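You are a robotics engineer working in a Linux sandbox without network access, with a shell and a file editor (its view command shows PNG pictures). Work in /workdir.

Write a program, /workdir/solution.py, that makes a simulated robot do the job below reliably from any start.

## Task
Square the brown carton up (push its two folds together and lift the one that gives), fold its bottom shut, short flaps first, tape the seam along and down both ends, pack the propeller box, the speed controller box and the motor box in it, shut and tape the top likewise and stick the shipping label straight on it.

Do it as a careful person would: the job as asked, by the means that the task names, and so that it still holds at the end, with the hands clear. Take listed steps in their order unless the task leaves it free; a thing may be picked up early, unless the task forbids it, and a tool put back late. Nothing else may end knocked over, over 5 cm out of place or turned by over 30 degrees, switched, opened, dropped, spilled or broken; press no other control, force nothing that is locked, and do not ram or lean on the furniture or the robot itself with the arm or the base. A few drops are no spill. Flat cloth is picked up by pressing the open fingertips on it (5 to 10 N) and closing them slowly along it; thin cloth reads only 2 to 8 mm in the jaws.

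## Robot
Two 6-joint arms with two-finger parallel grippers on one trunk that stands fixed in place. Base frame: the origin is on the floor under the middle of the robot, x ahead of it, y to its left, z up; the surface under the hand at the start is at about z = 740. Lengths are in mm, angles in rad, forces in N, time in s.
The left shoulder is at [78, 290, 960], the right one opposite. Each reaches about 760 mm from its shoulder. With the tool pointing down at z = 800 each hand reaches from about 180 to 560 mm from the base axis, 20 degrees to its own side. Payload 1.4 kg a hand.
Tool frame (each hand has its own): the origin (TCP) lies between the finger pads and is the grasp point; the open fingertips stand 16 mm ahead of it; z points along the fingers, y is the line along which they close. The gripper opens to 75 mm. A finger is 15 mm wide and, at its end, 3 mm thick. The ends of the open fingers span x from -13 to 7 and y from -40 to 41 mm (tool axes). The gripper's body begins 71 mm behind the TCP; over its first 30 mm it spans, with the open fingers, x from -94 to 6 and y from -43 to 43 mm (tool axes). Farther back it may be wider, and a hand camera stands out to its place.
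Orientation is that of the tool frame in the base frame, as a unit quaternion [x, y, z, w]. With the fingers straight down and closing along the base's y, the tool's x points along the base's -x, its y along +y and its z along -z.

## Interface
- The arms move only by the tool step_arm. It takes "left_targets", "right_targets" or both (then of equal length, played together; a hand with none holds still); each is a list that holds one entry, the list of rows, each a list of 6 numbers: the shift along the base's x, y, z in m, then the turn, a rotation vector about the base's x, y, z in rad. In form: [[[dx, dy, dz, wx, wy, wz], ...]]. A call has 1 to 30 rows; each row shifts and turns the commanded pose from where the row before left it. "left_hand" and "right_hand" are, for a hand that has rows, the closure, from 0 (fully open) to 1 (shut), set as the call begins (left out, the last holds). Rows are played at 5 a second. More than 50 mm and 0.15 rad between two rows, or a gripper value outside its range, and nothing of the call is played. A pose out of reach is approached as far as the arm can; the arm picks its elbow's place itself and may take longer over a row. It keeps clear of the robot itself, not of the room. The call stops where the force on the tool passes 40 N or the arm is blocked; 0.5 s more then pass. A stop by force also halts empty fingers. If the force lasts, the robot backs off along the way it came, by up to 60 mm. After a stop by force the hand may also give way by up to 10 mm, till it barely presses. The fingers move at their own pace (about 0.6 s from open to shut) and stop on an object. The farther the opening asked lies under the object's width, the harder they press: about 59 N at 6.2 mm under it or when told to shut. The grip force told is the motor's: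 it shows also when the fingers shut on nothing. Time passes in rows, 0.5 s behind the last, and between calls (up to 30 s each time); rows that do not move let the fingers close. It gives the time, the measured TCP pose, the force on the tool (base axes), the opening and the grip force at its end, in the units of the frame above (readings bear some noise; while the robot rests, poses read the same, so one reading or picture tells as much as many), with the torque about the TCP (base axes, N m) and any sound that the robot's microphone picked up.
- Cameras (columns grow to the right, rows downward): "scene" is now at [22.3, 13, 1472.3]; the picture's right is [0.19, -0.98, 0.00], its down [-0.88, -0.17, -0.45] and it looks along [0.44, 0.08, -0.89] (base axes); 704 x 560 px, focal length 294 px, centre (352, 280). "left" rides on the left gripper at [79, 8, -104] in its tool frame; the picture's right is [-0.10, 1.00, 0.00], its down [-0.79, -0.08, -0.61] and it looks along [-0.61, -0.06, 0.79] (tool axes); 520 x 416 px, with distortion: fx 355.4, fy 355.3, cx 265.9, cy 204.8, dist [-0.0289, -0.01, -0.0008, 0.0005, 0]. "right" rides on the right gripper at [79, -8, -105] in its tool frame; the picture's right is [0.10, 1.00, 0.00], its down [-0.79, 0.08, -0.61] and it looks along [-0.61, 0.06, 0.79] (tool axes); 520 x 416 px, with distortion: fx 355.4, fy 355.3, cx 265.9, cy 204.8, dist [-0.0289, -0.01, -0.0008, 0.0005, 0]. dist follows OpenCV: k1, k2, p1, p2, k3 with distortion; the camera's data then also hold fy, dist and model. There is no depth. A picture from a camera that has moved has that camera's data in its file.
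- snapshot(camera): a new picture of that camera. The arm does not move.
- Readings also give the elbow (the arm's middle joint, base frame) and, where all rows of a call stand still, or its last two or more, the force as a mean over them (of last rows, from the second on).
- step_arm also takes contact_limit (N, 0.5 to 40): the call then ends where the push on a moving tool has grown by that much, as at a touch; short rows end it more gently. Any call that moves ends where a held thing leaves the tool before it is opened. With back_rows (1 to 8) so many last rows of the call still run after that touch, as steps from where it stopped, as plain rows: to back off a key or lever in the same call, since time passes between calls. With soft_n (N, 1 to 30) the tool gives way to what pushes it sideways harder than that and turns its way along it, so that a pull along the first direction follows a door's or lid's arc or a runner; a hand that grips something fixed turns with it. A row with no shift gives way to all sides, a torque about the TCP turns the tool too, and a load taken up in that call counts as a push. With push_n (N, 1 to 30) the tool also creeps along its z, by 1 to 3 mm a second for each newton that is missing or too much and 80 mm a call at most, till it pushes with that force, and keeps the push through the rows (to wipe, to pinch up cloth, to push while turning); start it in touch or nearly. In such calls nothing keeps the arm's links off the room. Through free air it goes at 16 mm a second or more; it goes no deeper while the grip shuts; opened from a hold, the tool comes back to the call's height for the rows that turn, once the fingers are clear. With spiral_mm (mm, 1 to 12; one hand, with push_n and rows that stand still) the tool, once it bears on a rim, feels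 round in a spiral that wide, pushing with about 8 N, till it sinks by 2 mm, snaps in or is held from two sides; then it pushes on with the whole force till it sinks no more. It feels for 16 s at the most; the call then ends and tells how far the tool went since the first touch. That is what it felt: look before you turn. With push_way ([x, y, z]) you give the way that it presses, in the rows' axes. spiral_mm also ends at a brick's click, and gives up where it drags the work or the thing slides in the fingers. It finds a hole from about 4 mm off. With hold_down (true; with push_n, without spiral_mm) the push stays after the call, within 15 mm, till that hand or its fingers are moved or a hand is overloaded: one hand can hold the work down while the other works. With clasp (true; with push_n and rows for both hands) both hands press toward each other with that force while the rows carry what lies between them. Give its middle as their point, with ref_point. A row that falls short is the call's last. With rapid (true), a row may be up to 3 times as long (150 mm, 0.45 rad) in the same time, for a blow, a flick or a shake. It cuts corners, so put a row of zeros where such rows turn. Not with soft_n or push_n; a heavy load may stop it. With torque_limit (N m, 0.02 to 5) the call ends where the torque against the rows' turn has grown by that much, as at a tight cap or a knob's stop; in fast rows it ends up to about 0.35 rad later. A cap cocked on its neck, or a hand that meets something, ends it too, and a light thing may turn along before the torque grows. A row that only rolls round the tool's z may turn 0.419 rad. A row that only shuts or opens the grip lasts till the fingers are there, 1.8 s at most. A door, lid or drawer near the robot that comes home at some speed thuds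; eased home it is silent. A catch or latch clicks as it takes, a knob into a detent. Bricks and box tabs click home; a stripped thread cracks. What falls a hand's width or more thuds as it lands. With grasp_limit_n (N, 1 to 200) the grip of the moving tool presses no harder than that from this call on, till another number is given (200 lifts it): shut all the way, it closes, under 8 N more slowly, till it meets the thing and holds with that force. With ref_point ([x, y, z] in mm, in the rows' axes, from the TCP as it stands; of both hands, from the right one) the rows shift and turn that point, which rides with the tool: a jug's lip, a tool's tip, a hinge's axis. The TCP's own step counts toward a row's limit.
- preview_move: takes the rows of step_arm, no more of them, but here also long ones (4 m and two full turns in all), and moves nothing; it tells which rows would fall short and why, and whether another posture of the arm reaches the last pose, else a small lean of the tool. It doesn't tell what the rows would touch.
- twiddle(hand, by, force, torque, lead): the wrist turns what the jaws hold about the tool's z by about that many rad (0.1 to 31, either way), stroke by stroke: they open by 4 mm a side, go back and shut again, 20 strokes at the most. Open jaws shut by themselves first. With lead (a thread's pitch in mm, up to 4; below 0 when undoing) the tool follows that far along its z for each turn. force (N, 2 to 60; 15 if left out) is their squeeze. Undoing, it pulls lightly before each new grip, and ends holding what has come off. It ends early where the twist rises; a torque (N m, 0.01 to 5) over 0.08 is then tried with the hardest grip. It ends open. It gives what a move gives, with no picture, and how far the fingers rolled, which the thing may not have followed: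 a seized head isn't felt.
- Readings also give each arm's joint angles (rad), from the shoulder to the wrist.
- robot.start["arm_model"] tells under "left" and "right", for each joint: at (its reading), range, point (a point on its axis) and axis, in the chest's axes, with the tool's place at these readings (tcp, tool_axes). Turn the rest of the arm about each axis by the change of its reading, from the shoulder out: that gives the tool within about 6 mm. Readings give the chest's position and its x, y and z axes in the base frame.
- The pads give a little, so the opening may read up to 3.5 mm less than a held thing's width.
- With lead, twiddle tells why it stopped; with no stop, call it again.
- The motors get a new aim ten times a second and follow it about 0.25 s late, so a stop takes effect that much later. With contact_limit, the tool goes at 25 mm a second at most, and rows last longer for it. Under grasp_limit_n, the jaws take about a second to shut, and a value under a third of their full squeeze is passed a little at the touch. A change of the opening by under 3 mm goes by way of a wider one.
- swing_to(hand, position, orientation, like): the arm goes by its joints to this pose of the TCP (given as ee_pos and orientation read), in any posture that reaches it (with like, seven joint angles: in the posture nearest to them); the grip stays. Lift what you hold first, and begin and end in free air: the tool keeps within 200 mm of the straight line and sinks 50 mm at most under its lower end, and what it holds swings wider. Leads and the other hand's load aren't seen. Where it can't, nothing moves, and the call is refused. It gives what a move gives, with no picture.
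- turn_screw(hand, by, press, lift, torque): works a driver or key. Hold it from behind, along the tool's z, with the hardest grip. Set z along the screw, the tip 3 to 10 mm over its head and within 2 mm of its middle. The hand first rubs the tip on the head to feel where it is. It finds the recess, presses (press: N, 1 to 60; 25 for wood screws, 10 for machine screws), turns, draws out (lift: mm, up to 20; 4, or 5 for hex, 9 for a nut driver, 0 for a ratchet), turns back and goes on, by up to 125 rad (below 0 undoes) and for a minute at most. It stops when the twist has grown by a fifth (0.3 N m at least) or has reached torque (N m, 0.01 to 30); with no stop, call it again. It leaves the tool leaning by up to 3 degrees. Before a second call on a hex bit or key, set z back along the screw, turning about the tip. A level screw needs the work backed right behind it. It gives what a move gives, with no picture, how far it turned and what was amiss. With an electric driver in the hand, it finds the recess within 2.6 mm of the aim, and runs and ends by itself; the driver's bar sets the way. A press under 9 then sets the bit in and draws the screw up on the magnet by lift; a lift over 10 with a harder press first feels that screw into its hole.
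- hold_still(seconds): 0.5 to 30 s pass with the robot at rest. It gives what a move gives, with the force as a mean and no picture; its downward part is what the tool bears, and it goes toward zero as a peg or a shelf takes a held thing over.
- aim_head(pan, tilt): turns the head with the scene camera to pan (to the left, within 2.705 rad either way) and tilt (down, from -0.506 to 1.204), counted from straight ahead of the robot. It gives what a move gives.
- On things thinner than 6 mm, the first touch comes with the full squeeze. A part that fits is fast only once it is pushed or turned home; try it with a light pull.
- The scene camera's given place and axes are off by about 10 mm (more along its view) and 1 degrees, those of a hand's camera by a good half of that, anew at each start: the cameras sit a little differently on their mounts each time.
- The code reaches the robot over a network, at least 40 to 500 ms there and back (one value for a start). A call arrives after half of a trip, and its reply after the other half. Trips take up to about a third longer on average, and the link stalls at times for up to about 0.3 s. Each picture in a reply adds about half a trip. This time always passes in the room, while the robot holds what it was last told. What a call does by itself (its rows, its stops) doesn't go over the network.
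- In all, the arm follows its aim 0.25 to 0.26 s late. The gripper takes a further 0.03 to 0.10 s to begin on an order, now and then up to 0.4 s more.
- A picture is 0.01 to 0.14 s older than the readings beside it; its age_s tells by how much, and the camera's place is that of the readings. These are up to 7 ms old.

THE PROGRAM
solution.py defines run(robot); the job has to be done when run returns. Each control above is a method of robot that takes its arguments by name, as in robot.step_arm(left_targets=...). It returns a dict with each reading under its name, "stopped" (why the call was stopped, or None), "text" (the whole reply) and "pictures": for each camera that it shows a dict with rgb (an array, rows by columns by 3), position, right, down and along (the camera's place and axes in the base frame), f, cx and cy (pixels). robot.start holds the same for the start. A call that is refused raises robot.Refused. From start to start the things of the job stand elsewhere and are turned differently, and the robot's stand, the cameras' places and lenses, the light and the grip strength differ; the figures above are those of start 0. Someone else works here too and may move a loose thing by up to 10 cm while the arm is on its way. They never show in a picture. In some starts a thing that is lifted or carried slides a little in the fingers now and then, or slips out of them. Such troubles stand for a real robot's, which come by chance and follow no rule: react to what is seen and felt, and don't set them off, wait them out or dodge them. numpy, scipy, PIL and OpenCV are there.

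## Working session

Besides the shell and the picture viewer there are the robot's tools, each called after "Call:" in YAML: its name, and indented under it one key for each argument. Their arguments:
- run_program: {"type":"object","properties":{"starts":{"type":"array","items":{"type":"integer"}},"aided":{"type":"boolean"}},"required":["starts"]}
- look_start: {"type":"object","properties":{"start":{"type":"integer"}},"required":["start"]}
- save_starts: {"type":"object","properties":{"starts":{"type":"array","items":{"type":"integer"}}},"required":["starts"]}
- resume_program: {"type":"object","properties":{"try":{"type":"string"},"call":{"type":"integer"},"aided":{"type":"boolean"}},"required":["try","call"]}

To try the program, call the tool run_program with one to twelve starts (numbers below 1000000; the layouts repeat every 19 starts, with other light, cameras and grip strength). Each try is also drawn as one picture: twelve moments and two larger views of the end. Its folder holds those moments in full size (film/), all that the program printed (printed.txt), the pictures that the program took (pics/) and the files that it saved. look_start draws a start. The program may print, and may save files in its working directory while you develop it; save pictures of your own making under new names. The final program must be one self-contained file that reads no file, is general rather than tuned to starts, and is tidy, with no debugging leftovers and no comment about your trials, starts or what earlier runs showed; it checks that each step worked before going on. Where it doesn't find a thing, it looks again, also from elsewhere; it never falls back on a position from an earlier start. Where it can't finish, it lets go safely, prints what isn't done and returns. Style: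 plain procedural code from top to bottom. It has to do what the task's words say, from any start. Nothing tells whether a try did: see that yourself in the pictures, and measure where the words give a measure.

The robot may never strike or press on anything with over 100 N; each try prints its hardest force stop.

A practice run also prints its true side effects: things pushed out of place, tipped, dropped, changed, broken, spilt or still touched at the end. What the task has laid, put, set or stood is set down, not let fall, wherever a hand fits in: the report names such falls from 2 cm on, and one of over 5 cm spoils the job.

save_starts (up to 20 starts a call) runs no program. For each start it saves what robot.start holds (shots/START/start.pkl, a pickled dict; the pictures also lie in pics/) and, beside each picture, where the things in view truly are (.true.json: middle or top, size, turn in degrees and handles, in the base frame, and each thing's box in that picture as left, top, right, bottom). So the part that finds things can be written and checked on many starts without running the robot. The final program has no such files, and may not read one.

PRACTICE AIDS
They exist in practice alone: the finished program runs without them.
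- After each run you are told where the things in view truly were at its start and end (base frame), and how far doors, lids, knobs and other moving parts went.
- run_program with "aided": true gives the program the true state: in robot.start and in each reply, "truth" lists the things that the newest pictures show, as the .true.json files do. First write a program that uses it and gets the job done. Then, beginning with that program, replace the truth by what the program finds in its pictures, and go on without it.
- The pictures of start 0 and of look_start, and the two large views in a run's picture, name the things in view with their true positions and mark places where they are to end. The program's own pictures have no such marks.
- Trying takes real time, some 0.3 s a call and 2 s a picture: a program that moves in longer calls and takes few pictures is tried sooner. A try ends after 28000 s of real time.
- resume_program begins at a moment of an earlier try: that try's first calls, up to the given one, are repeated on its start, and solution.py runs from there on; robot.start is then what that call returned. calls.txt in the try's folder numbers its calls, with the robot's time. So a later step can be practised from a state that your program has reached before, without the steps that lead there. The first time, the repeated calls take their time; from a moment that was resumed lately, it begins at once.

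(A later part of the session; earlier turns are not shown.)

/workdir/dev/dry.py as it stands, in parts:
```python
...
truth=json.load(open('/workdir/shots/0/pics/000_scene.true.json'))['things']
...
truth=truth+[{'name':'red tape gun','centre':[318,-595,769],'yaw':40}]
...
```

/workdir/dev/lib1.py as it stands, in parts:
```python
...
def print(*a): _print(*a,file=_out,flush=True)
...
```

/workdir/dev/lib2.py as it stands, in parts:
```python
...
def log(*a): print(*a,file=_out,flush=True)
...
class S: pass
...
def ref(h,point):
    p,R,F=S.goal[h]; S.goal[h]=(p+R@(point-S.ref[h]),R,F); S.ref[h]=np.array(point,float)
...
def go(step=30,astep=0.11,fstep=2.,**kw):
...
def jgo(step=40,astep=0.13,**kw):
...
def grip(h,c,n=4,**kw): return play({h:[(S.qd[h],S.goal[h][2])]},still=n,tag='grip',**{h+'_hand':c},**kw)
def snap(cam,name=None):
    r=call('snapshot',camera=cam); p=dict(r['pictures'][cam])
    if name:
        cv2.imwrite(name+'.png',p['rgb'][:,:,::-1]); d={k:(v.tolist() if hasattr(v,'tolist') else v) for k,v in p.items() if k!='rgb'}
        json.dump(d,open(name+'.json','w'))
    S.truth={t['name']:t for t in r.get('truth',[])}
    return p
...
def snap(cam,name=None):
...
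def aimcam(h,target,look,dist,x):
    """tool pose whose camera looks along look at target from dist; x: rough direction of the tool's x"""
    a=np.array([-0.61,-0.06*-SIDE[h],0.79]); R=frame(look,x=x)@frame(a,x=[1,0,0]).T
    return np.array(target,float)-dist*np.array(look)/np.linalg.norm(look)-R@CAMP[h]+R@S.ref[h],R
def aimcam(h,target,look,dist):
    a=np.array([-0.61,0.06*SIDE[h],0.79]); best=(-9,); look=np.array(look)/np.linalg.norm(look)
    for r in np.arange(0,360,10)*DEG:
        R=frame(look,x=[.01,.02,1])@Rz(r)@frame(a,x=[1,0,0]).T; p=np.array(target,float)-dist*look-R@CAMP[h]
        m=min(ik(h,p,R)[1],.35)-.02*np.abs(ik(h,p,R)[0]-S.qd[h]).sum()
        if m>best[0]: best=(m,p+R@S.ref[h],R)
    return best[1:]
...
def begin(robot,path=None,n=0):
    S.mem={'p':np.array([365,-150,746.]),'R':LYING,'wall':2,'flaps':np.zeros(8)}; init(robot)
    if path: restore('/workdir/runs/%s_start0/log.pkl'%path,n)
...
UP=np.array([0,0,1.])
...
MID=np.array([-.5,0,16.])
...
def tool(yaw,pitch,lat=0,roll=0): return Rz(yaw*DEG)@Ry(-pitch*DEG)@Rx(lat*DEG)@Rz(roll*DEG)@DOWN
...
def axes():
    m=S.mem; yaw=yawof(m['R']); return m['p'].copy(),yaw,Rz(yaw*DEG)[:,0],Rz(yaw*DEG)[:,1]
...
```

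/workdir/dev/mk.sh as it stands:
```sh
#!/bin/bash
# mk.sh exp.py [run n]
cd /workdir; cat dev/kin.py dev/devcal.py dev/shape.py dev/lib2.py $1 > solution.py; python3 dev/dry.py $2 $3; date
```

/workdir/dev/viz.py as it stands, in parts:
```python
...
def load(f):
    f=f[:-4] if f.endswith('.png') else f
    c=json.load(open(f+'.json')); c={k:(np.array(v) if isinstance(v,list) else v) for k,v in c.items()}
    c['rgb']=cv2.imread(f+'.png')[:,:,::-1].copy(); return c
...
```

```bash
cd /workdir; cat dev/viz.py dev/edge.py dev/cal2.py dev/cal3.py; cat dev/e3.py; ls shots/0 shots/0/pics; cat shots/0/pics/000_scene.true.json | head -c 5000
```

```text
import numpy as np, cv2, json, sys
def load(f):
    f=f[:-4] if f.endswith('.png') else f
    c=json.load(open(f+'.json')); c={k:(np.array(v) if isinstance(v,list) else v) for k,v in c.items()}
    c['rgb']=cv2.imread(f+'.png')[:,:,::-1].copy(); return c
def project(c,P):
    P=np.asarray(P,float)-c['position']
    z=P@c['along']; x=P@c['right']/z; y=P@c['down']/z
    if 'dist' in c:
        k1,k2,p1,p2,k3=c['dist']; r2=np.minimum(x*x+y*y,2); g=1+k1*r2+k2*r2*r2
        x,y=x*g+2*p1*x*y+p2*(r2+2*x*x),y*g+p1*(r2+2*y*y)+2*p2*x*y
    return np.stack([c['f']*x+c['cx'],c.get('fy',c['f'])*y+c['cy']],-1)
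def ray(c,uv):
    uv=np.asarray(uv,float); x0=(uv[...,0]-c['cx'])/c['f']; y0=(uv[...,1]-c['cy'])/c.get('fy',c['f']); x,y=x0,y0
    if 'dist' in c:
        k1,k2,p1,p2,k3=c['dist']
        for _ in range(5):
            r2=x*x+y*y; g=1+k1*r2+k2*r2*r2
            x,y=(x0-2*p1*x*y-p2*(r2+2*x*x))/g,(y0-p1*(r2+2*y*y)-2*p2*x*y)/g
    return x[...,None]*c['right']+y[...,None]*c['down']+c['along']
def onplane(c,uv,z):
    d=ray(c,uv); return c['position']+d*((z-c['position'][2])/d[...,2])[...,None]
def ortho(c,z,x0,x1,y0,y1,s=2,grid=50):
    xs=np.arange(x1,x0,-1/s); ys=np.arange(y1,y0,-1/s)
    X,Y=np.meshgrid(xs,ys,indexing='ij'); uv=project(c,np.stack([X,Y,X*0+z],-1)).astype(np.float32)
    im=cv2.remap(c['rgb'][:,:,::-1].copy(),uv[...,0],uv[...,1],cv2.INTER_CUBIC)
    if grid:
        for x in range(int(np.ceil(x0/grid))*grid,int(x1),grid):
            r=int((x1-x)*s); im[min(r,len(im)-1),::4]=(255,255,0); cv2.putText(im,str(x),(0,r-2),0,0.4,(255,0,0),1)
        for y in range(int(np.ceil(y0/grid))*grid,int(y1),grid):
            r=int((y1-y)*s); im[::4,min(r,im.shape[1]-1)]=(255,255,0); cv2.putText(im,str(y),(r+2,12),0,0.4,(255,0,0),1)
    return im
import numpy as np, cv2
from scipy.optimize import least_squares
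from kin import *
from viz import load, project, ray, onplane
def rv(R): return Rot.from_matrix(R).as_rotvec()
def rm(w): return Rot.from_rotvec(w).as_matrix()
CUBE=np.array([[x,y,z] for x in (0,1) for y in (0,1) for z in (0,1)],float)
EDGES=np.array([(a,b) for a in range(8) for b in range(a) if np.abs(CUBE[a]-CUBE[b]).sum()==1])
def slab(o,a,b,c): return np.array(o,float)+CUBE@np.array([a,b,c],float)
def carton_slabs(open_=2*DEG,flaps=np.zeros(8),T=3.6,FL=71.6,FS=71.6,IN=3.0):
    """frame: origin in the middle of the front wall's inner face, X left->right, Y bottom->top, Z inward."""
    e=np.array([140*np.cos(open_),0,140*np.sin(open_)]); A=np.array([-105.,0,0]); B=-A; Y=np.array([0,1.,0])
    out=[]; fl=[]
    for k,(p,q) in enumerate(((A,B),(B,B+e),(B+e,A+e),(A+e,A))):
        d=(q-p)/np.linalg.norm(q-p); n=np.cross(Y,d); H=44 if k%2 else 48
        out.append(slab(p-H*Y,q-p,2*H*Y,T*n))
        for j,s in enumerate((-1,1)):
            a=flaps[4*j+k]; u=s*Y*np.cos(a)-n*np.sin(a); w=n*np.cos(a)+s*Y*np.sin(a)
            fl.append(slab(p+IN*d+s*H*Y+T/2*n-T/2*w,q-p-2*IN*d,u*(FS if k%2 else FL),T*w))
    return np.array(out+fl[0::2]+fl[1::2])
def outline(c,slabs,gap=7):
    """silhouette samples: slab index, weights of its corners, outward image normal"""
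    uv=project(c,slabs); h,w=c['rgb'].shape[:2]; mask=np.zeros((2*h,2*w),np.uint8)
    for s in uv: cv2.fillConvexPoly(mask,np.round(cv2.convexHull(((s+.25)*2).astype(np.float32))*16).astype(np.int32),1,shift=4)
    mask=cv2.morphologyEx(mask,cv2.MORPH_CLOSE,np.ones((3,3)))
    I,Wt,N=[],[],[]
    for i,s in enumerate(uv):
        hull=cv2.convexHull(s.astype(np.float32),returnPoints=False)[:,0]; mid=s.mean(0)
        for a,b in zip(hull,np.roll(hull,1)):
            d=s[b]-s[a]; l=np.linalg.norm(d); m=int(l/gap)
            if m<1: continue
            n=np.array([d[1],-d[0]])/l; n*=np.sign(n@(s[a]-mid)); t=(np.arange(m)+.5)/m
            wt=np.zeros((m,8)); wt[:,a]=1-t; wt[:,b]=t
            I+=[i]*m; Wt.append(wt); N+=[n]*m
    I,Wt,N=np.array(I),np.vstack(Wt),np.array(N)
    p=project(c,np.einsum('nk,nkj->nj',Wt,slabs[I])); ok=(p>3).all(1)&(p<[w-4,h-4]).all(1)
    for d in (1.0,2.5,5):
        x=np.clip(np.round((p+d*N+.25)*2).astype(int),0,[2*w-1,2*h-1]); ok&=mask[x[:,1],x[:,0]]==0
    return I[ok],Wt[ok],N[ok],p[ok]
def prep(c):
    im=c['rgb'].astype(np.float32); s=im[::4,::4].reshape(-1,3); l=s.sum(1)
    ch=np.log((s[:,[0,2]]+4)/(s[:,1:2]+4)); ok=(l>np.percentile(l,60))&(np.abs(ch[:,0]-ch[:,1])<0.3)
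    white=np.median(s[ok],0); c['im']=im/white
def find_edges(c,p,N,reach):
    t=np.arange(-reach-4,reach+4.1,.5); q=(p[:,None]+t[None,:,None]*N[:,None]).astype(np.float32)
    v=cv2.remap(c['im'],q[...,0],q[...,1],cv2.INTER_LINEAR,borderValue=0)
    v=cv2.GaussianBlur(v,(5,1),1.0,sigmaY=0.01)
    br=(v[...,0]-v[...,2])/(v[...,0]+v[...,2]+.1); lum=v[...,2]
    g=lum[:,9:-7]-lum[:,7:-9]
    inside=np.maximum(br[:,2:-14],br[:,:-16]); ok=(inside>.13)&(inside<.42)&(np.abs(br[:,14:-2])<.09)&(lum[:,14:-2]>.45)
    sc=np.where(ok,g,0)*(1-.5*np.abs(t[8:-8])/reach); k=np.clip(sc.argmax(1),1,sc.shape[1]-2); r=np.arange(len(p))
    a,b,d=g[r,k-1],g[r,k],g[r,k+1]; off=np.clip(.5*(a-d)/np.minimum(a-2*b+d,-1e-6),-1,1)
    return p+(t[8:-8][k]+.5*off)[:,None]*N,sc[r,k]>.05
def moved(c,x):
    R=rm(x[3:]); d=dict(c); d['position']=c['position']+x[:3]
    for k in ('right','down','along'): d[k]=R@c[k]
    return d
import sys,pickle,glob,json; sys.path.insert(0,'dev')
from edge import *
np.set_printoptions(precision=2,suppress=True,linewidth=200)
D=pickle.load(open('/tmp/cal.pkl','rb'))
def grav(h,q):
    p,R,pts,ax=chain(h,q)
    ms=[(1.24,(pts[1]+pts[2])/2,2),(0.85,(pts[2]+pts[3])/2,3),(0.46,(pts[3]+pts[4])/2,4),(0.35,pts[4],5),(0.75,pts[4]+70*R[:,2],6)]
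    t=np.zeros(6)
    for m,c,n in ms: t[:n]+=(np.cross(c-pts[:n],[0,0,-9.81*m])*ax[:n]).sum(1)/1000
    return t
def run_fit(run,use,verbose=True):
    items=[(nm,d) for (r,nm),d in D.items() if r==run and nm!='s0']
    a,yaw=items[0][1]['carton']
    for nm,d in items:
        h='left' if nm[0]=='l' else 'right'; d['h']=h; q=q6(d['r'][h+'_joint angles']); d['q']=q; d['g']=grav(h,q)
        p,R=fk(h,q); c=d['c']; d['mount']=(R.T@(c['position']-p),R.T@np.c_[c['right'],c['down'],c['along']])
        d['dq']=q-ik(h,*d['cmd'][h])[0]
    sig={'off':[1.5*DEG]*6,'cam':[5]*3+[.6*DEG]*3,'flex':[.002]*3+[.03]*3,'lash':[DEG]*6,'dq':[.5]*6,'base':[5]*3+[DEG]*3,'gain':[.02]*6,'f':[.02,5,5],'play':[.3*DEG]*6,'len':[2.]*5,'bias':[1.001]}
    keys=[k for k in sig if k in use]; sg=np.concatenate([sig[k] for k in keys]); n=len(sg)
    def unpack(x):
        o={};i=0
        for k in sig:
            if k in use: o[k]=x[i:i+len(sig[k])]*sig[k]; i+=len(sig[k])
            else: o[k]=np.zeros(len(sig[k]))
        return o
    def f(x,split=False):
        sl=carton_slabs(FL=71.6+x[3],FS=71.6+x[4],IN=3+x[5])@Rz(yaw+x[2]*.3*DEG).T+[a[0]+x[0]*.3,a[1]+x[1]*.3,743.6]
        M={'left':unpack(x[6:6+n]),'right':unpack(x[6+n:])}; res=[]
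        for nm,d in items:
            m=M[d['h']]; q=d['q']+m['off']+m['flex']*d['g']+m['lash']*np.tanh(d['g']/.1)+m['dq']*d['dq']+m['play']*np.tanh(d['dq']/(.05*DEG))*np.exp(-(d['g']/.15)**2)+m['gain']*(d['q']-[0,0,1.5,.7,1.57,0])
            p,R,pts,_=chain(d['h'],q); p=p+R@m['len'][:3]+(pts[2]-pts[1])/264*m['len'][3]+(pts[3]-pts[2])/252*m['len'][4]; Rb=rm(m['base'][3:]); b=np.array([60,-300*SIDE[d['h']],960]); p=Rb@(p-b)+b+m['base'][:3]; R=Rb@R
            c=dict(d['c']); c['position']=p+R@(d['mount'][0]+m['cam'][:3]); c['right'],c['down'],c['along']=(R@rm(m['cam'][3:])@d['mount'][1]).T
            c['f']*=1+m['f'][0]; c['fy']*=1+m['f'][0]; c['cx']+=m['f'][1]; c['cy']+=m['f'][2]
            res.append(((project(c,np.einsum('nk,nkj->nj',d['W'],sl[d['I']]))-d['e'])*d['N']).sum(1)+m['bias'][0])
        if split: return res
        return np.r_[np.concatenate(res)/4,x]
    s=least_squares(f,np.zeros(6+2*n),loss='linear'); r=f(s.x,True)
    print(run[-6:],use,'rms L %.2f R %.2f'%(np.concatenate(r[:16]).std(),np.concatenate(r[16:]).std()),s.x[:6])
    if verbose:
        print('   ',np.array([np.sqrt((a**2).mean()) for a in r]).round(1).tolist())
        for h,x in (('L',s.x[6:6+n]),('R',s.x[6+n:])):
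            m=unpack(x); print('   ',h,*['%s %s'%(k,m[k]/np.where(np.array(sig[k])<1,DEG,1) if k not in('dq','gain','f') else m[k]) for k in keys])
if __name__=='__main__':
  for run in sorted({r for r,_ in D}):
    b=['off','cam','play','bias']
    run_fit(run,b)
    for k in ('flex','lash','base','gain','len','f'): run_fit(run,b+[k],False)
    run_fit(run,b+['flex','lash','base','gain'])
import sys; sys.path.insert(0,'dev')
exec(open('dev/cal2.py').read().split("if __name__")[0].replace("    if verbose:","    global OUT; OUT={h:{k:v.tolist() for k,v in unpack(x).items()} for h,x in (('left',s.x[6:6+n]),('right',s.x[6+n:]))}\n    if verbose:"))
res={}
for run in sorted({r for r,_ in D}):
    run_fit(run,['off','cam','play','flex','base']); res[int(run.split('start')[1])]=OUT
    res[int(run.split('start')[1])]['scene']=D[run,'s0']['x'].tolist()
open('dev/devcal.py','w').write('DEVCAL='+repr(res)+'\n')
CAM={'left':np.array([79,8,-104.]),'right':np.array([79,-8,-105.])}
def run(robot):
    init(robot)
    rng=np.random.default_rng(1)
    T={t['name']:t for t in robot.start['truth']}
    c=np.array(T['brown carton']['centre']); a=T['brown carton']['yaw']*DEG; c=c+70*np.array([np.cos(a),np.sin(a),0])
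    park={'left':([280,420,1000],DOWN),'right':([280,-520,1000],DOWN)}
    call('aim_head',pan=-0.3,tilt=1.1)
    jgo(**park); snap('scene','s0')
    for h in HANDS:
        k=0
        while k<16:
            z=np.array([rng.uniform(-.3,1.6),rng.uniform(-1.6,1.6),-1]); R=frame(z,x=[-1,0,0])@Rz(rng.uniform(-2.2,2.2))
            look=R@np.array([-.45,0,.89]); 
            if look[2]>-0.5: continue
            p=c-look*rng.uniform(300,400)-R@CAM[h]
            q,mg=ik(h,p,R)
            if mg<0.15 or p[2]<880 or p[0]>500 or p[0]<230 or (p-150*R[:,2])[2]<960: continue
            jgo(**{h:(p,R)}); call('hold_still',seconds=1.0); snap(h,'%s%02d'%(h[0],k)); k+=1
        jgo(**{h:park[h]})
shots/0:
pics
start.pkl

shots/0/pics:
000_left.json
000_left.png
000_left.true.json
000_right.json
000_right.png
000_right.true.json
000_scene.json
000_scene.png
000_scene.true.json
{"time_s": 0.0, "things": [{"name": "brown carton", "centre": [365.0, -80.0, 742.0], "size": [210.0, 96.0, 4.0], "yaw": -90.0, "tilt": 0, "foot_top_z": [740.0, 743.0]}, {"name": "propeller box", "centre": [365.0, 155.0, 754.0], "size": [140.0, 44.0, 28.0], "yaw": -93.0, "tilt": 0, "foot_top_z": [740.0, 768.0], "box": [289, 259, 344, 290]}, {"name": "brown carton inside", "top": [323.0, -80.0, 813.0], "size": [198.0, 128.0], "yaw": -90.0}, {"name": "speed controller box", "centre": [222.0, 278.0, 753.0], "size": [78.0, 50.0, 26.0], "yaw": 2.0, "tilt": 0, "foot_top_z": [740.0, 766.0], "box": [239, 298, 270, 331]}, {"name": "motor box", "centre": [237.0, 108.0, 761.0], "size": [56.0, 56.0, 42.0], "yaw": -65.0, "tilt": 0, "foot_top_z": [740.0, 782.0], "box": [308, 306, 336, 337]}, {"name": "shipping label", "centre": [468.0, 150.0, 815.0], "size": [60.0, 100.0, 0.0], "yaw": -90.0, "tilt": 0, "foot_top_z": [814.0, 816.0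], "box": [311, 214, 341, 248]}, {"name": "brown carton left bottom flap", "centre": [285.0, -45.0, 748.0], "handles": [[258.0, -67.0, 749.0]], "moves": "turns", "axis": [0.0, -1.0, 0.03], "pivot": [321.0, -45.0, 748.0], "now": 0.0, "shut_open": [90.0, 0.0], "box": [357, 300, 414, 335]}, {"name": "brown carton left wall", "centre": [365.0, -45.0, 748.0], "moves": "turns", "axis": [-1.0, 0.0, 0.0], "pivot": [365.0, -115.0, 749.0], "now": 2.0, "shut_open": [90.0, 0.0], "box": [361, 270, 418, 309]}, {"name": "brown carton front bottom flap", "centre": [281.0, -80.0, 742.0], "handles": [[254.0, -46.0, 742.0]], "moves": "turns", "axis": [0.0, 1.0, 0.0], "pivot": [317.0, -80.0, 742.0], "now": 0.0, "shut_open": [90.0, 0.0], "box": [357, 311, 438, 343]}, {"name": "brown carton left top flap", "centre": [445.0, -45.0, 748.0], "handles": [[472.0, -45.0, 748.0]], "moves": "turns", "axis": [0.0, 1.0, -0.03], "pivot": [409.0, -45.0, 748.0], "now": 0.0, "shut_open": [90.0, 0.0], "box": [368, 249, 420, 278]}, {"name": "brown carton front top flap", "centre": [449.0, -80.0, 742.0], "handles": [[476.0, -80.0, 742.0]], "moves": "turns", "axis": [0.0, -1.0, 0.0], "pivot": [413.0, -80.0, 742.0], "now": 0.0, "shut_open": [90.0, 0.0], "box": [373, 248, 422, 278]}, {"name": "brown carton back bottom flap", "centre": [281.0, -220.0, 751.0], "handles": [[254.0, -254.0, 751.0]], "moves": "turns", "axis": [0.0, -1.0, 0.0], "pivot": [317.0, -220.0, 751.0], "now": 0.0, "shut_open": [90.0, 0.0], "box": [413, 311, 498, 354]}, {"name": "brown carton back wall", "centre": [365.0, -220.0, 751.0], "moves": "turns", "axis": [-1.0, 0.0, 0.0], "pivot": [365.0, -325.0, 749.0], "now": 178.0, "shut_open": [90.0, 0.0], "box": [414, 277, 499, 326]}, {"name": "brown carton back top flap", "centre": [449.0, -220.0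, 751.0], "handles": [[476.0, -220.0, 751.0]], "moves": "turns", "axis": [0.0, 1.0, 0.0], "pivot": [413.0, -220.0, 751.0], "now": 0.0, "shut_open": [90.0, 0.0], "box": [420, 255, 496, 291]}, {"name": "label feeder", "centre": [501.0, 150.0, 777.0], "size": [120.0, 118.0, 75.0], "yaw": -90.0, "tilt": 0, "foot_top_z": [740.0, 815.0], "box": [303, 206, 355, 254]}, {"name": "carton leaflet", "centre": [699.0, -150.0, 873.0], "size": [420.0, 193.0, 265.0], "yaw": -90.0, "tilt": 0, "foot_top_z": [740.0, 1005.0], "box": [367, 98, 559, 237]}]}
```

View /workdir/start0/pics/000_scene.png

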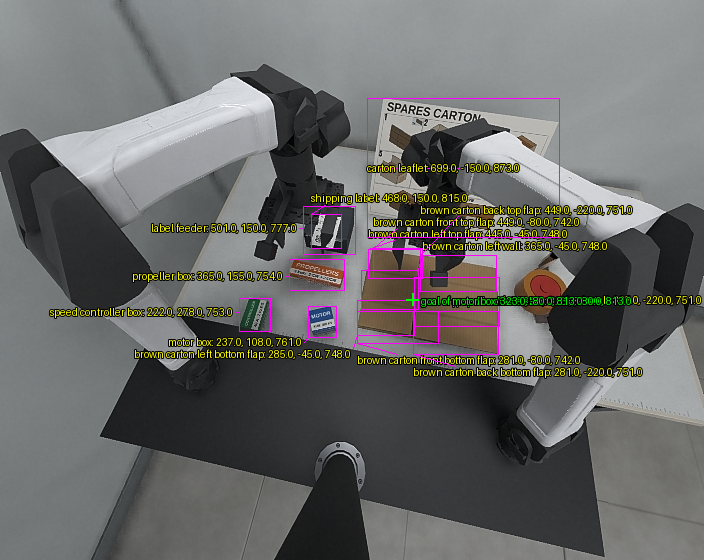

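```bash
cd /workdir; cat dev/maps.py; ls /tmp/maps.png; python3 - <<'E'
import json,glob,numpy as np,pickle
for s in range(19):
    T={}
    for f in glob.glob(f'shots/{s}/pics/*.true.json'):
        for t in json.load(open(f))['things']: T[t['name']]=t
    o=[]
    for n in ('brown carton','red tape gun','label feeder','propeller box','speed controller box','motor box','carton leaflet'):
        t=T.get(n)
        if t is None: o.append('      ?       '); continue
        c=np.array(t['centre'][:2]); y=t['yaw']
        if n=='brown carton': c=c+70*np.array([np.cos(np.radians(y)),np.sin(np.radians(y))]); y+=90
        o.append('%s(%4d %4d %4d)'%(n.split()[-1][0] if n[0] in 'brlc' else n[0],c[0],c[1],y))
    print('%2d'%s,' '.join(o))
E
```

```text
import sys; sys.path.insert(0,'/workdir/dev')
from viz import *
ims=[]
s=0.33
for st in range(19):
    c=load(f'shots/{st}/pics/000_scene.png')
    im=ortho(c,740,50,900,-850,550,s,0)
    T={}
    for cam in ('scene','left','right'):
        for t in json.load(open(f'shots/{st}/pics/000_{cam}.true.json'))['things']: T[t['name']]=t
    px=lambda p:(int((550-p[1])*s),int((900-p[0])*s))
    row=[]
    for n,t in T.items():
        if 'size' not in t or 'inside' in n: continue
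        a=np.radians(t['yaw']); u=np.array([np.cos(a),np.sin(a)]); v=np.array([-u[1],u[0]]); c0=np.array(t['centre'][:2]); L,W=t['size'][:2]
        if n=='brown carton': c0=c0+70*u; L,W=350,238
        cv2.polylines(im,[np.array([px(c0+i*L/2*u+j*W/2*v) for i,j in((1,1),(1,-1),(-1,-1),(-1,1))])],True,(0,255,0),1)
        if any(k in n for k in('carton','feeder','gun')): row.append('%s(%d,%d,%d)'%(n.split()[-1][:4],*c0,t['yaw']))
    for h in(300,-300): cv2.circle(im,px((60,h)),int(525*s),(255,0,0),1)
    for x in(200,400,600): im[px((x,0))[1],::5]=(0,255,255)
    for y in(-400,-200,0,200): im[::5,px((0,y))[0]]=(0,255,255)
    cv2.putText(im,str(st),(3,14),0,0.5,(0,0,255),2); ims.append(im); print(st,*sorted(row))
ims.append(ims[0]*0)
cv2.imwrite('/tmp/maps.png',np.vstack([np.hstack(ims[i:i+4]) for i in range(0,20,4)]))
/tmp/maps.png
 0 c( 365 -150    0)       ?        f( 501  150  -90) p( 365  155  -93) s( 222  278    2) m( 237  108  -65) l( 699 -150  -90)
 1 c( 492 -209   -3) g( 538 -473  -13) f( 583  205  -93) p( 469   75 -103) s( 396  284   81) m( 327   28   -6)       ?       
 2       ?        g( 439 -491   10) f( 551  100  -90) p( 415  105  -93) s( 299  194   64) m( 341   30  -88) l( 749 -200  -90)
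 3 c( 389 -251    0)       ?        f( 620   76  -83) p( 486   44  111) s( 393  200  -30) m( 359   25  -96) l( 712 -230  -84)
 4       ?        g( 401 -543   11) f( 509   48  -74) p( 349  124   92) s( 263   57    8) m( 263  -31  -71) l( 719 -277  -87)
 5 c( 444 -201  -30) g( 413 -485   13) f( 586   96  -84) p( 445  117 -127) s( 306  222  121) m( 292   31 -178)       ?       
 6 c( 366 -179   40)       ?        f( 413   86  -68) p( 245  144 -178) s( 414  236   -4) m( 306  309 -148) l( 673  -95  -94)
 7 c( 365 -300    0) g( 389 -591   10) f( 501    0  -90) p( 365    5  -93) s( 335  151  175) m( 234  -67   27)       ?       
 8 c( 388 -131   28)       ?        f( 572  156 -112) p( 415  168 -102) s( 304  232  -63) m( 303  137  -79)       ?       
 9 c( 331 -268  -25)       ?        f( 528   56  -65) p( 362  176  -31) s( 236  198  112) m( 272   28   32)       ?       
10 c( 338 -285   -7) g( 450 -567    3) f( 498   16  -77) p( 369   12  -87) s( 240  165   73) m( 291   59   96)       ?       
11 c( 486 -193    4)       ?        f( 530  139  -81) p( 499  305    0) s( 380  321   89) m( 390   92 -101)       ?       
12 c( 397 -257   18) g( 445 -522   10) f( 467  165 -107) p( 448    3 -177) s( 314  217  131) m( 298   75   31)       ?       
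13 c( 365 -250    0)       ?        f( 501   50  -90) p( 278  204   -5) s( 349  105   49) m( 240  -21  166) l( 699 -250  -90)
14 c( 452 -342   16) g( 484 -592   23)       ?        p( 496   69   72) s( 389  152   54) m( 344  -13   53)       ?       
15 c( 465 -250    0) g( 489 -541   10) f( 601   50  -90) p( 425  171  116) s( 318  147 -105) m( 326  -11  154)       ?       
16       ?              ?        f( 504   32  -92) p( 390  176 -154) s( 346  -17   61) m( 568  182  -75) l( 742 -222  -99)
17 c( 433 -106   -3) g( 489 -441   10) f( 601  150  -90) p( 465  155  -93) s( 339  308   96) m( 381  136  -17)       ?       
18 c( 450 -270   -9)       ?        f( 511   68  -74) p( 397  234  100) s( 304   22   97) m( 273 -154  173)       ?       
```

View /tmp/maps.png

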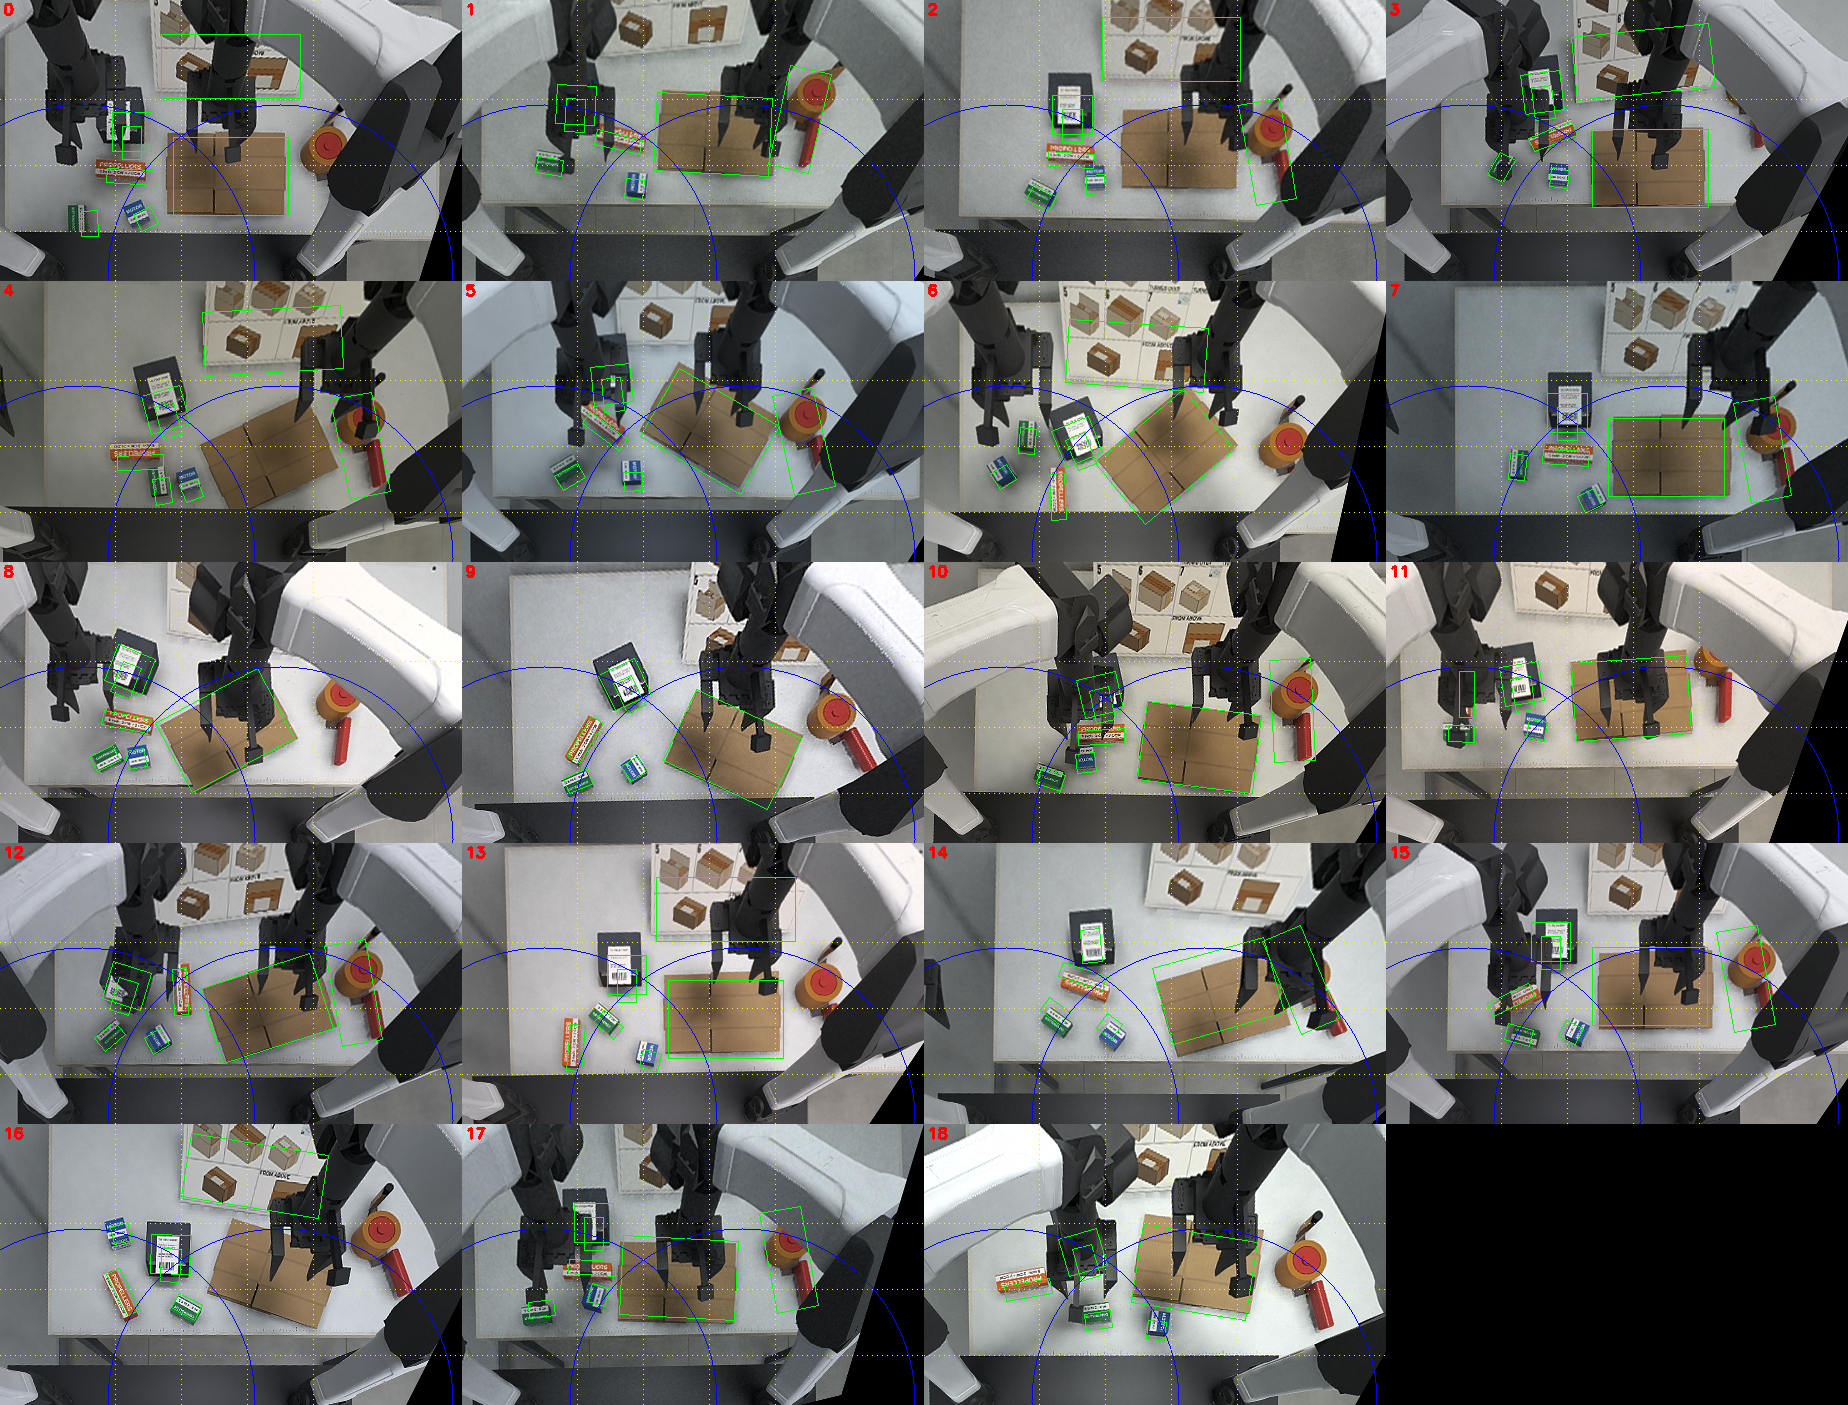

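```bash
cd /workdir; cat > dev/e23.py <<'E'
def lab(tag):
    snap('right',tag); t=S.truth.get('shipping label'); log('    L:',tag,t and {k:v for k,v in t.items() if k not in('box','name')})
def run(robot):
    begin(robot,'025',15); m=S.mem
    go(right=(S.goal['right'][0]+[0,-30,60],))
    E=np.array([0,0,16.]); ref('left',E); ref('right',ZERO); R=tool(0,60,0,-90)
    jgo(left=([385,150,880],R),right=aimcam('right',[440,150,815],[.15,.8,-.55],230),left_hand=.6)
    go(left=[([400,150,817],),([434,150,817],)],step=8,still=3); lab('a0'); snap('left','l0')
    grip('left',1); lab('a1')
    go(left=([430,150,830],),step=4,still=2); lab('a2')
    go(left=([420,150,855],),step=6,still=2); lab('a3')
    go(left=([405,150,885],),step=6,still=2); lab('a4')
    go(left=([385,150,920],),step=6,still=2); lab('a5'); snap('left','l1')
    c,yaw,W,L=axes(); top=c[2]+73.6; R=tool(yaw-90,60,0,-90); p=np.r_[(c+35*L)[:2],top]
    jgo(right=aimcam('right',np.r_[c[:2],top+20],[.45,.6,-.55],230))
    go(left=([385,100,990],)); jgo(left=(p+[0,0,90],R),still=3); lab('b0'); snap('left','l2')
    go(left=(p+[0,0,45],),step=8,still=2); lab('b1')
    go(left=(p+[0,0,25],),step=5,still=2); lab('b2')
    go(left=(p+[0,0,6],),step=5,still=2); lab('b3'); snap('left','l3')
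    ref('right',MID); R2=tool(yaw+60,25,0,0); q=np.r_[(c-25*L)[:2],top+3]
    jgo(right=(q+[0,0,40],R2),right_hand=1); lab('c0'); go(right=(q,),step=8,still=2); go(right=(q,R2,-5*UP),still=3); lab('c1')
    go(left=(p+[0,0,12],),left_hand=.8,still=3); lab('c2')
    go(left=(p+[0,0,12]+25*L,),step=4,still=2); lab('c3')
    go(left=(p+[0,0,40]+60*L,),step=8,still=2); lab('c4'); snap('left','l4')
    go(right=(q+50*L,R2,-5*UP),step=6,still=2); lab('c5'); go(right=(q+50*L,)); go(right=(q+[0,0,70],),step=8,still=2); lab('c6')
E
dev/mk.sh dev/e23.py 025 15
```

```text
call 2 {'arms': 1}
call 3 {'arms': 9}
call 6 {('l', 'label feeder'): (8, 'tip+1'), 'arms': 9}
call 8 {'arms': 6}
call 10 {'arms': 1}
call 12 {'arms': 2}
call 14 {'arms': 6}
   !! unreachable right -0.14 [-22.2  43.8  60.2  96.   49.6 -31.6] |   1     2  r [ 421. -330.  954.] e [ 28.7 -16.1 -20.6] [-4. 
   !! unreachable left -0.03 [  40.3   24.7   98.4    8.9   47.9 -120. ] |  19    34  l [ 420. -131.  977.] e [ 3.7 -3.  -0.1] [-1.   1
   !! unreachable left -0.03 [  40.3   25.3   99.4    7.3   47.9 -120. ] |  22    36  l [ 420. -131.  932.] e [ -2.5   2.5 -13.4] [0.3 
   !! unreachable left -0.03 [  40.4   29.3  104.1   -1.4   48.  -119.9] |  24    38  l [ 420. -131.  912.] e [ -2.9   2.8 -13.4] [0.3 
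   !! unreachable left -0.03 [  40.4   31.5  105.7   -5.3   48.  -119.8] |  26    41  l [ 420. -131.  893.] e [ -3.2   3.1 -13.4] [0.4 
   !! unreachable left -0.03 [  40.4   32.5  106.3   -7.    48.  -119.8] |  34    49  l [ 420. -131.  899.] e [-0.1 -0.1  8.4] [-0.6  1
   !! unreachable left -0.07 [  37.8   29.8  110.5   -6.8   46.1 -122.3] |  36    51  l [ 419. -106.  899.] e [-5.9  5.5 -2.5] [0.1 5.3
   !! unreachable left -0.15 [  33.6   22.7  113.1    0.6   43.1 -126.4] |  38    54  l [419. -71. 927.] e [-6.9  6.9 -5.4] [-0.   8.8 
time 63
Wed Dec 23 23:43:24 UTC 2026
```

```bash
cd /workdir; sed -i 's/tool(0,60,0,-90)/tool(0,60,0,90)/; s/tool(yaw-90,60,0,-90)/tool(yaw-90,60,0,90)/; s/\[.15,.8,-.55\],230/[.1,.75,-.6],330/; s/\[.45,.6,-.55\],230/[.35,.6,-.6],300/; s/go(right=(S.goal\[.right.\]\[0\]+\[0,-30,60\],))/jgo(right=([400,-400,1000],lean(0,30)))/' dev/e23.py; dev/mk.sh dev/e23.py 025 15
```

```text
call 6 {('l', 'label feeder'): (8, 'tip+1')}
time 62
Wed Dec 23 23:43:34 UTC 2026
```

Call:
resume_program:
  try: "025_start0"
  call: 55
  aided: true

```text
start 0: the program ran to its end; ended at 178 s after 45 calls; force stops 0; side effects: none; picture: runs/038_start0/film.png
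truly, at the start (base frame, mm): brown carton middle [365.0, -80.0, 742.0], turned -90.0 degrees; propeller box middle [365.0, 155.0, 754.0], turned -93.0 degrees; brown carton inside top [323.0, -80.0, 813.0], turned -90.0 degrees; speed controller box middle [222.0, 278.0, 753.0], turned 2.0 degrees; motor box middle [237.0, 108.0, 761.0], turned -65.0 degrees; shipping label middle [468.0, 150.0, 815.0], turned -90.0 degrees; brown carton left bottom flap middle [285.0, -45.0, 748.0], turned to 0.0 degrees (shut 90.0, open 0.0); brown carton left wall middle [365.0, -45.0, 748.0], turned to 2.0 degrees (shut 90.0, open 0.0); brown carton front bottom flap middle [281.0, -80.0, 742.0], turned to 0.0 degrees (shut 90.0, open 0.0); brown carton left top flap middle [445.0, -45.0, 748.0], turned to 0.0 degrees (shut 90.0, open 0.0); brown carton front top flap middle [449.0, -80.0, 742.0], turned to 0.0 degrees (shut 90.0, open 0.0); brown carton back bottom flap middle [281.0, -220.0, 751.0], turned to 0.0 degrees (shut 90.0, open 0.0); brown carton back wall middle [365.0, -220.0, 751.0], turned to 178.0 degrees (shut 90.0, open 0.0); brown carton back top flap middle [449.0, -220.0, 751.0], turned to 0.0 degrees (shut 90.0, open 0.0); label feeder middle [501.0, 150.0, 777.0], turned -90.0 degrees; carton leaflet middle [699.0, -150.0, 873.0], turned -90.0 degrees
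truly, at the end (base frame, mm): brown carton middle [420.0, -162.0, 742.0], turned -90.0 degrees; propeller box middle [365.0, 155.0, 754.0], turned -93.0 degrees; speed controller box middle [222.0, 278.0, 753.0], turned 2.0 degrees; motor box middle [237.0, 108.0, 761.0], turned -65.0 degrees; shipping label middle [427.0, -160.0, 888.0], turned -180.0 degrees; brown carton back wall middle [420.0, -169.0, 885.0], turned to 92.7 degrees (shut 90.0, open 0.0); brown carton left wall middle [419.0, -59.0, 814.0], turned to 87.3 degrees (shut 90.0, open 0.0); brown carton back bottom flap middle [336.0, -169.0, 885.0], turned to 0.0 degrees (shut 90.0, open 0.0); brown carton back top flap middle [504.0, -168.0, 885.0], turned to 0.0 degrees (shut 90.0, open 0.0); brown carton left bottom flap middle [339.0, -59.0, 814.0], turned to 0.0 degrees (shut 90.0, open 0.0); brown carton left top flap middle [499.0, -58.0, 814.0], turned to 0.0 degrees (shut 90.0, open 0.0); brown carton right bottom flap middle [341.0, -273.0, 813.0], turned to -0.0 degrees (shut 90.0, open 0.0); brown carton front bottom flap middle [336.0, -163.0, 742.0], turned to 0.0 degrees (shut 90.0, open 0.0); label feeder middle [500.0, 151.0, 777.0], turned -91.0 degrees; carton leaflet middle [699.0, -150.0, 873.0], turned -90.0 degrees; red tape gun middle [313.0, -593.0, 769.0], turned 40.0 degrees
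truly, parts that move: brown carton left bottom flap turns from 90 (shut) to 0 (open) degrees: 0 at the start, 0 to 0 on the way, 0 at the end; brown carton left wall turns from 90 (shut) to 0 (open) degrees: 2 at the start, 2 to 105.6 on the way, 87.3 at the end; brown carton front bottom flap turns from 90 (shut) to 0 (open) degrees: 0 at the start, 0 to 0 on the way, 0 at the end; brown carton left top flap turns from 90 (shut) to 0 (open) degrees: 0 at the start, 0 to 0 on the way, 0 at the end; brown carton front top flap turns from 90 (shut) to 0 (open) degrees: 0 at the start, 0 to 0 on the way, 0 at the end; brown carton back bottom flap turns from 90 (shut) to 0 (open) degrees: 0 at the start, 0 to 0 on the way, 0 at the end; brown carton back wall turns from 90 (shut) to 0 (open) degrees: 178 at the start, 74.4 to 178 on the way, 92.7 at the end; brown carton back top flap turns from 90 (shut) to 0 (open) degrees: 0 at the start, 0 to 0 on the way, 0 at the end
```

```bash
cd /workdir; cat runs/038_start0/out.txt | cut -c1-230; cat dev/crop.py dev/mont.py; cd runs/038_start0; python3 ../../dev/crop.py /tmp/a.png 3 430 150 840 100 400 a0.png a1.png a2.png a3.png a4.png a5.png;  python3 ../../dev/crop.py /tmp/b.png 4 420 -155 905 100 380 b0.png b1.png b2.png b3.png c0.png c3.png c4.png c6.png
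```

```text
  1   104  r [ 400. -400. 1000.] e [-0.6 -1.6  3.7] [ 0.  -0.6 -0.5] push [ 1.3  0.6 -2.3] w6 
  2   108  l [385. 150. 880.] e [-1.9  0.8 -0.2] [-0.2  0.   0.1] push [ 3.5 -1.2 -2.4] w30 
  2   108  r [420.  -5. 937.] e [-0.9  0.1 -1.1] [-0.2 -0.3  0.7] push [ 0.  -0.4 -0.2] w6 
  3   113  l [434. 150. 817.] e [ 0.8 -4.1  2.2] [ 0.  -0.4 -0.6] push [ 1.6  0.6 -0.8] w30 
    L: a0 {'centre': [467.0, 151.0, 815.0], 'size': [60.0, 100.0, 0.0], 'yaw': -91.0, 'tilt': 0, 'foot_top_z': [814.0, 816.0]}
  6   116 grip l [434. 150. 817.] e [ 2.7 -4.2  5.2] [-0.  -1.1 -0.7] push [ 0.5  0.6 -0.7] w0 
    L: a1 {'centre': [469.0, 151.0, 823.0], 'size': [60.0, 100.0, 0.0], 'yaw': -91.0, 'tilt': 0, 'foot_top_z': [815.0, 832.0]}
  8   119  l [430. 150. 830.] e [-2.1 -0.9 -1.5] [ 0.5  0.  -0.7] push [ 1.2 -0.1 -0.9] w0 
    L: a2 {'centre': [461.0, 156.0, 827.0], 'size': [60.0, 100.0, 0.0], 'yaw': -90.0, 'tilt': 10, 'foot_top_z': [815.0, 838.0]}
 10   122  l [420. 150. 855.] e [-1.9  1.1 -0.9] [0.  0.3 0.1] push [ 2.2 -0.9 -1.2] w0 
    L: a3 {'centre': [447.0, 158.0, 839.0], 'size': [60.0, 100.0, 0.0], 'yaw': -90.0, 'tilt': 30, 'foot_top_z': [815.0, 864.0]}
 12   125  l [405. 150. 885.] e [-0.3  1.1  0.9] [-0.1  0.1  0.1] push [-0.1 -0.5  0.2] w0 
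    L: a4 {'centre': [429.0, 158.0, 866.0], 'size': [60.0, 100.0, 0.0], 'yaw': -89.0, 'tilt': 40, 'foot_top_z': [835.0, 897.0]}
 14   129  l [385. 150. 920.] e [0.8 1.4 2. ] [-0.2 -0.   0.5] push [ 0.7 -0.8 -0.3] w0 
    L: a5 {'centre': [410.0, 158.0, 903.0], 'size': [60.0, 100.0, 0.0], 'yaw': -89.0, 'tilt': 40, 'foot_top_z': [872.0, 934.0]}
 17   133  r [ 355. -277. 1016.] e [-1.9 -1.   1.6] [0.1 0.4 0.5] push [ 0.5  0.7 -0.2] w6 
 18   135  l [385. 100. 990.] e [ 1.2 -1.3  1.9] [-0.4 -0.2  0.2] push [ 0.1  0.1 -0.2] w0 
 19   140  l [ 420. -131.  977.] e [-1.6 -0.9  1.2] [-0.1 -0.1 -0.2] push [0.2 0.4 0.1] w0 
    L: b0 {'centre': [425.0, -156.0, 955.0], 'size': [60.0, 100.0, 0.0], 'yaw': -179.0, 'tilt': 40, 'foot_top_z': [925.0, 986.0]}
 22   143  l [ 420. -131.  932.] e [-0.7 -2.1  4. ] [-0.2 -0.3 -0.3] push [0.3 0.4 0. ] w0 
    L: b1 {'centre': [427.0, -159.0, 915.0], 'size': [60.0, 100.0, 0.0], 'yaw': -179.0, 'tilt': 35, 'foot_top_z': [887.0, 943.0]}
 24   146  l [ 420. -131.  912.] e [-0.1 -1.9  3. ] [-0.2 -0.3 -0.2] push [0.2 0.4 0.1] w0 
    L: b2 {'centre': [428.0, -164.0, 905.0], 'size': [60.0, 100.0, 0.0], 'yaw': -179.0, 'tilt': 20, 'foot_top_z': [887.0, 922.0]}
 26   149  l [ 420. -131.  893.] e [-0.4 -1.4  4.2] [-0.1 -0.2 -0.2] push [ 0.3  0.1 -0. ] w0 
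    L: b3 {'centre': [427.0, -164.0, 896.0], 'size': [60.0, 100.0, 0.0], 'yaw': -179.0, 'tilt': 3, 'foot_top_z': [887.0, 904.0]}
 29   152  r [ 420. -191.  930.] e [-0.3 -1.5 -2.3] [ 0.1  0.6 -0.3] push [-0.   0.7  0.1] w0 
    L: c0 {'centre': [427.0, -164.0, 896.0], 'size': [60.0, 100.0, 0.0], 'yaw': -179.0, 'tilt': 3, 'foot_top_z': [887.0, 904.0]}
 31   155  r [ 420. -191.  890.] e [-0.8 -0.3 -1.1] [ 0.4  0.5 -0.5] push [ 0.   0.5 -0.3] w0 
 32   158  r [ 420. -191.  890.] e [ 0.2  0.2 -0.4] [ 0.5  0.1 -0.4] push [-0.1  0.4 -5.5] w0 
    L: c1 {'centre': [427.0, -165.0, 895.0], 'size': [60.0, 100.0, 0.0], 'yaw': -180.0, 'tilt': 0, 'foot_top_z': [887.0, 904.0]}
 34   160  l [ 420. -131.  899.] e [-1.6 -2.1  1.1] [-0.7 -0.2 -0.7] push [ 0.1  0.5 -0.4] w15 
    L: c2 {'centre': [427.0, -163.0, 893.0], 'size': [60.0, 100.0, 0.0], 'yaw': -180.0, 'tilt': 0, 'foot_top_z': [887.0, 899.0]}
 36   163  l [ 419. -106.  899.] e [-3.4 -3.4  0.5] [-0.8 -0.  -1.1] push [ 0.4  0.9 -0.3] w15 
    L: c3 {'centre': [427.0, -161.0, 888.0], 'size': [60.0, 100.0, 0.0], 'yaw': -180.0, 'tilt': 0, 'foot_top_z': [887.0, 889.0]}
 38   166  l [419. -71. 927.] e [-2.  -0.9 -6.4] [ 0.6  0.6 -0.4] push [0.5 0.5 1. ] w15 
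    L: c4 {'centre': [427.0, -161.0, 888.0], 'size': [60.0, 100.0, 0.0], 'yaw': -180.0, 'tilt': 0, 'foot_top_z': [887.0, 889.0]}
 41   171  r [ 420. -141.  890.] e [ 0.3 -3.4 -5.1] [-0.8  0.4 -0.5] push [-0.8  0.2 -3. ] w0 
    L: c5 {'centre': [427.0, -116.0, 883.0], 'size': [60.0, 100.0, 0.0], 'yaw': -180.0, 'tilt': 0, 'foot_top_z': [882.0, 884.0]}
 43   173  r [ 420. -141.  890.] e [ 4.4 -1.8 -1.2] [-0.5 -0.2 -0.5] push [-0.6  0.4  0.8] w0 
 44   177  r [ 420. -191.  960.] e [-1.9 -0.4 -0.9] [0.1 0.7 0.4] push [ 0.4  0.4 -0.2] w0 
    L: c6 {'centre': [427.0, -160.0, 888.0], 'size': [60.0, 100.0, 0.0], 'yaw': -180.0, 'tilt': 0, 'foot_top_z': [887.0, 889.0]}
import sys, cv2, numpy as np, os
sys.path.insert(0,'/workdir/dev')
from viz import *
# crop.py out cols cx cy cz halfwidth_mm outpx files... : scene pictures re-aimed at a point; hand pictures scaled
out,cols=sys.argv[1],int(sys.argv[2]); P=np.array([float(a) for a in sys.argv[3:6]]); hw=float(sys.argv[6]); px=int(sys.argv[7])
ims=[]
for f in sys.argv[8:]:
    c=load(f); py=int(px*0.8)
    if c['rgb'].shape[1]==704:
        a=P-c['position']; D=np.linalg.norm(a); a/=D; r=np.array([0,-1.,0]); r-=a*(r@a); r/=np.linalg.norm(r); d=np.cross(a,r)
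        U,V=np.meshgrid((np.arange(px)-px/2)*2*hw/px,(np.arange(py)-py/2)*2*hw/px)
        uv=project(c,P+U[...,None]*r+V[...,None]*d).astype(np.float32)
        im=cv2.remap(c['rgb'][:,:,::-1].copy(),uv[...,0],uv[...,1],cv2.INTER_CUBIC)
    else: im=cv2.resize(c['rgb'][:,:,::-1],(px,py),interpolation=cv2.INTER_AREA)
    im=(255*(im/255.)**0.8).astype(np.uint8)
    cv2.putText(im,os.path.basename(f)[:-4],(3,14),0,0.5,(0,255,255),1); ims.append(im)
while len(ims)%cols: ims.append(np.zeros_like(ims[0]))
cv2.imwrite(out,np.vstack([np.hstack(ims[i:i+cols]) for i in range(0,len(ims),cols)]))
import sys, cv2, numpy as np, os
# usage: mont.py out cols scale files...
out,cols,sc=sys.argv[1],int(sys.argv[2]),float(sys.argv[3])
ims=[]
for f in sys.argv[4:]:
    rot=f.endswith('@'); f=f.rstrip('@')
    im=cv2.imread(f)
    if rot: im=im[::-1,::-1].copy()
    im=cv2.resize(im,None,fx=sc,fy=sc,interpolation=cv2.INTER_CUBIC if sc>1 else cv2.INTER_AREA)
    cv2.putText(im,os.path.basename(f)[:-4],(3,14),0,0.5,(0,255,255),1)
    ims.append(im)
H=max(i.shape[0] for i in ims); W=max(i.shape[1] for i in ims)
ims=[cv2.copyMakeBorder(i,0,H-i.shape[0],0,W-i.shape[1],0) for i in ims]
while len(ims)%cols: ims.append(np.zeros_like(ims[0]))
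cv2.imwrite(out,np.vstack([np.hstack(ims[i:i+cols]) for i in range(0,len(ims),cols)]))
```

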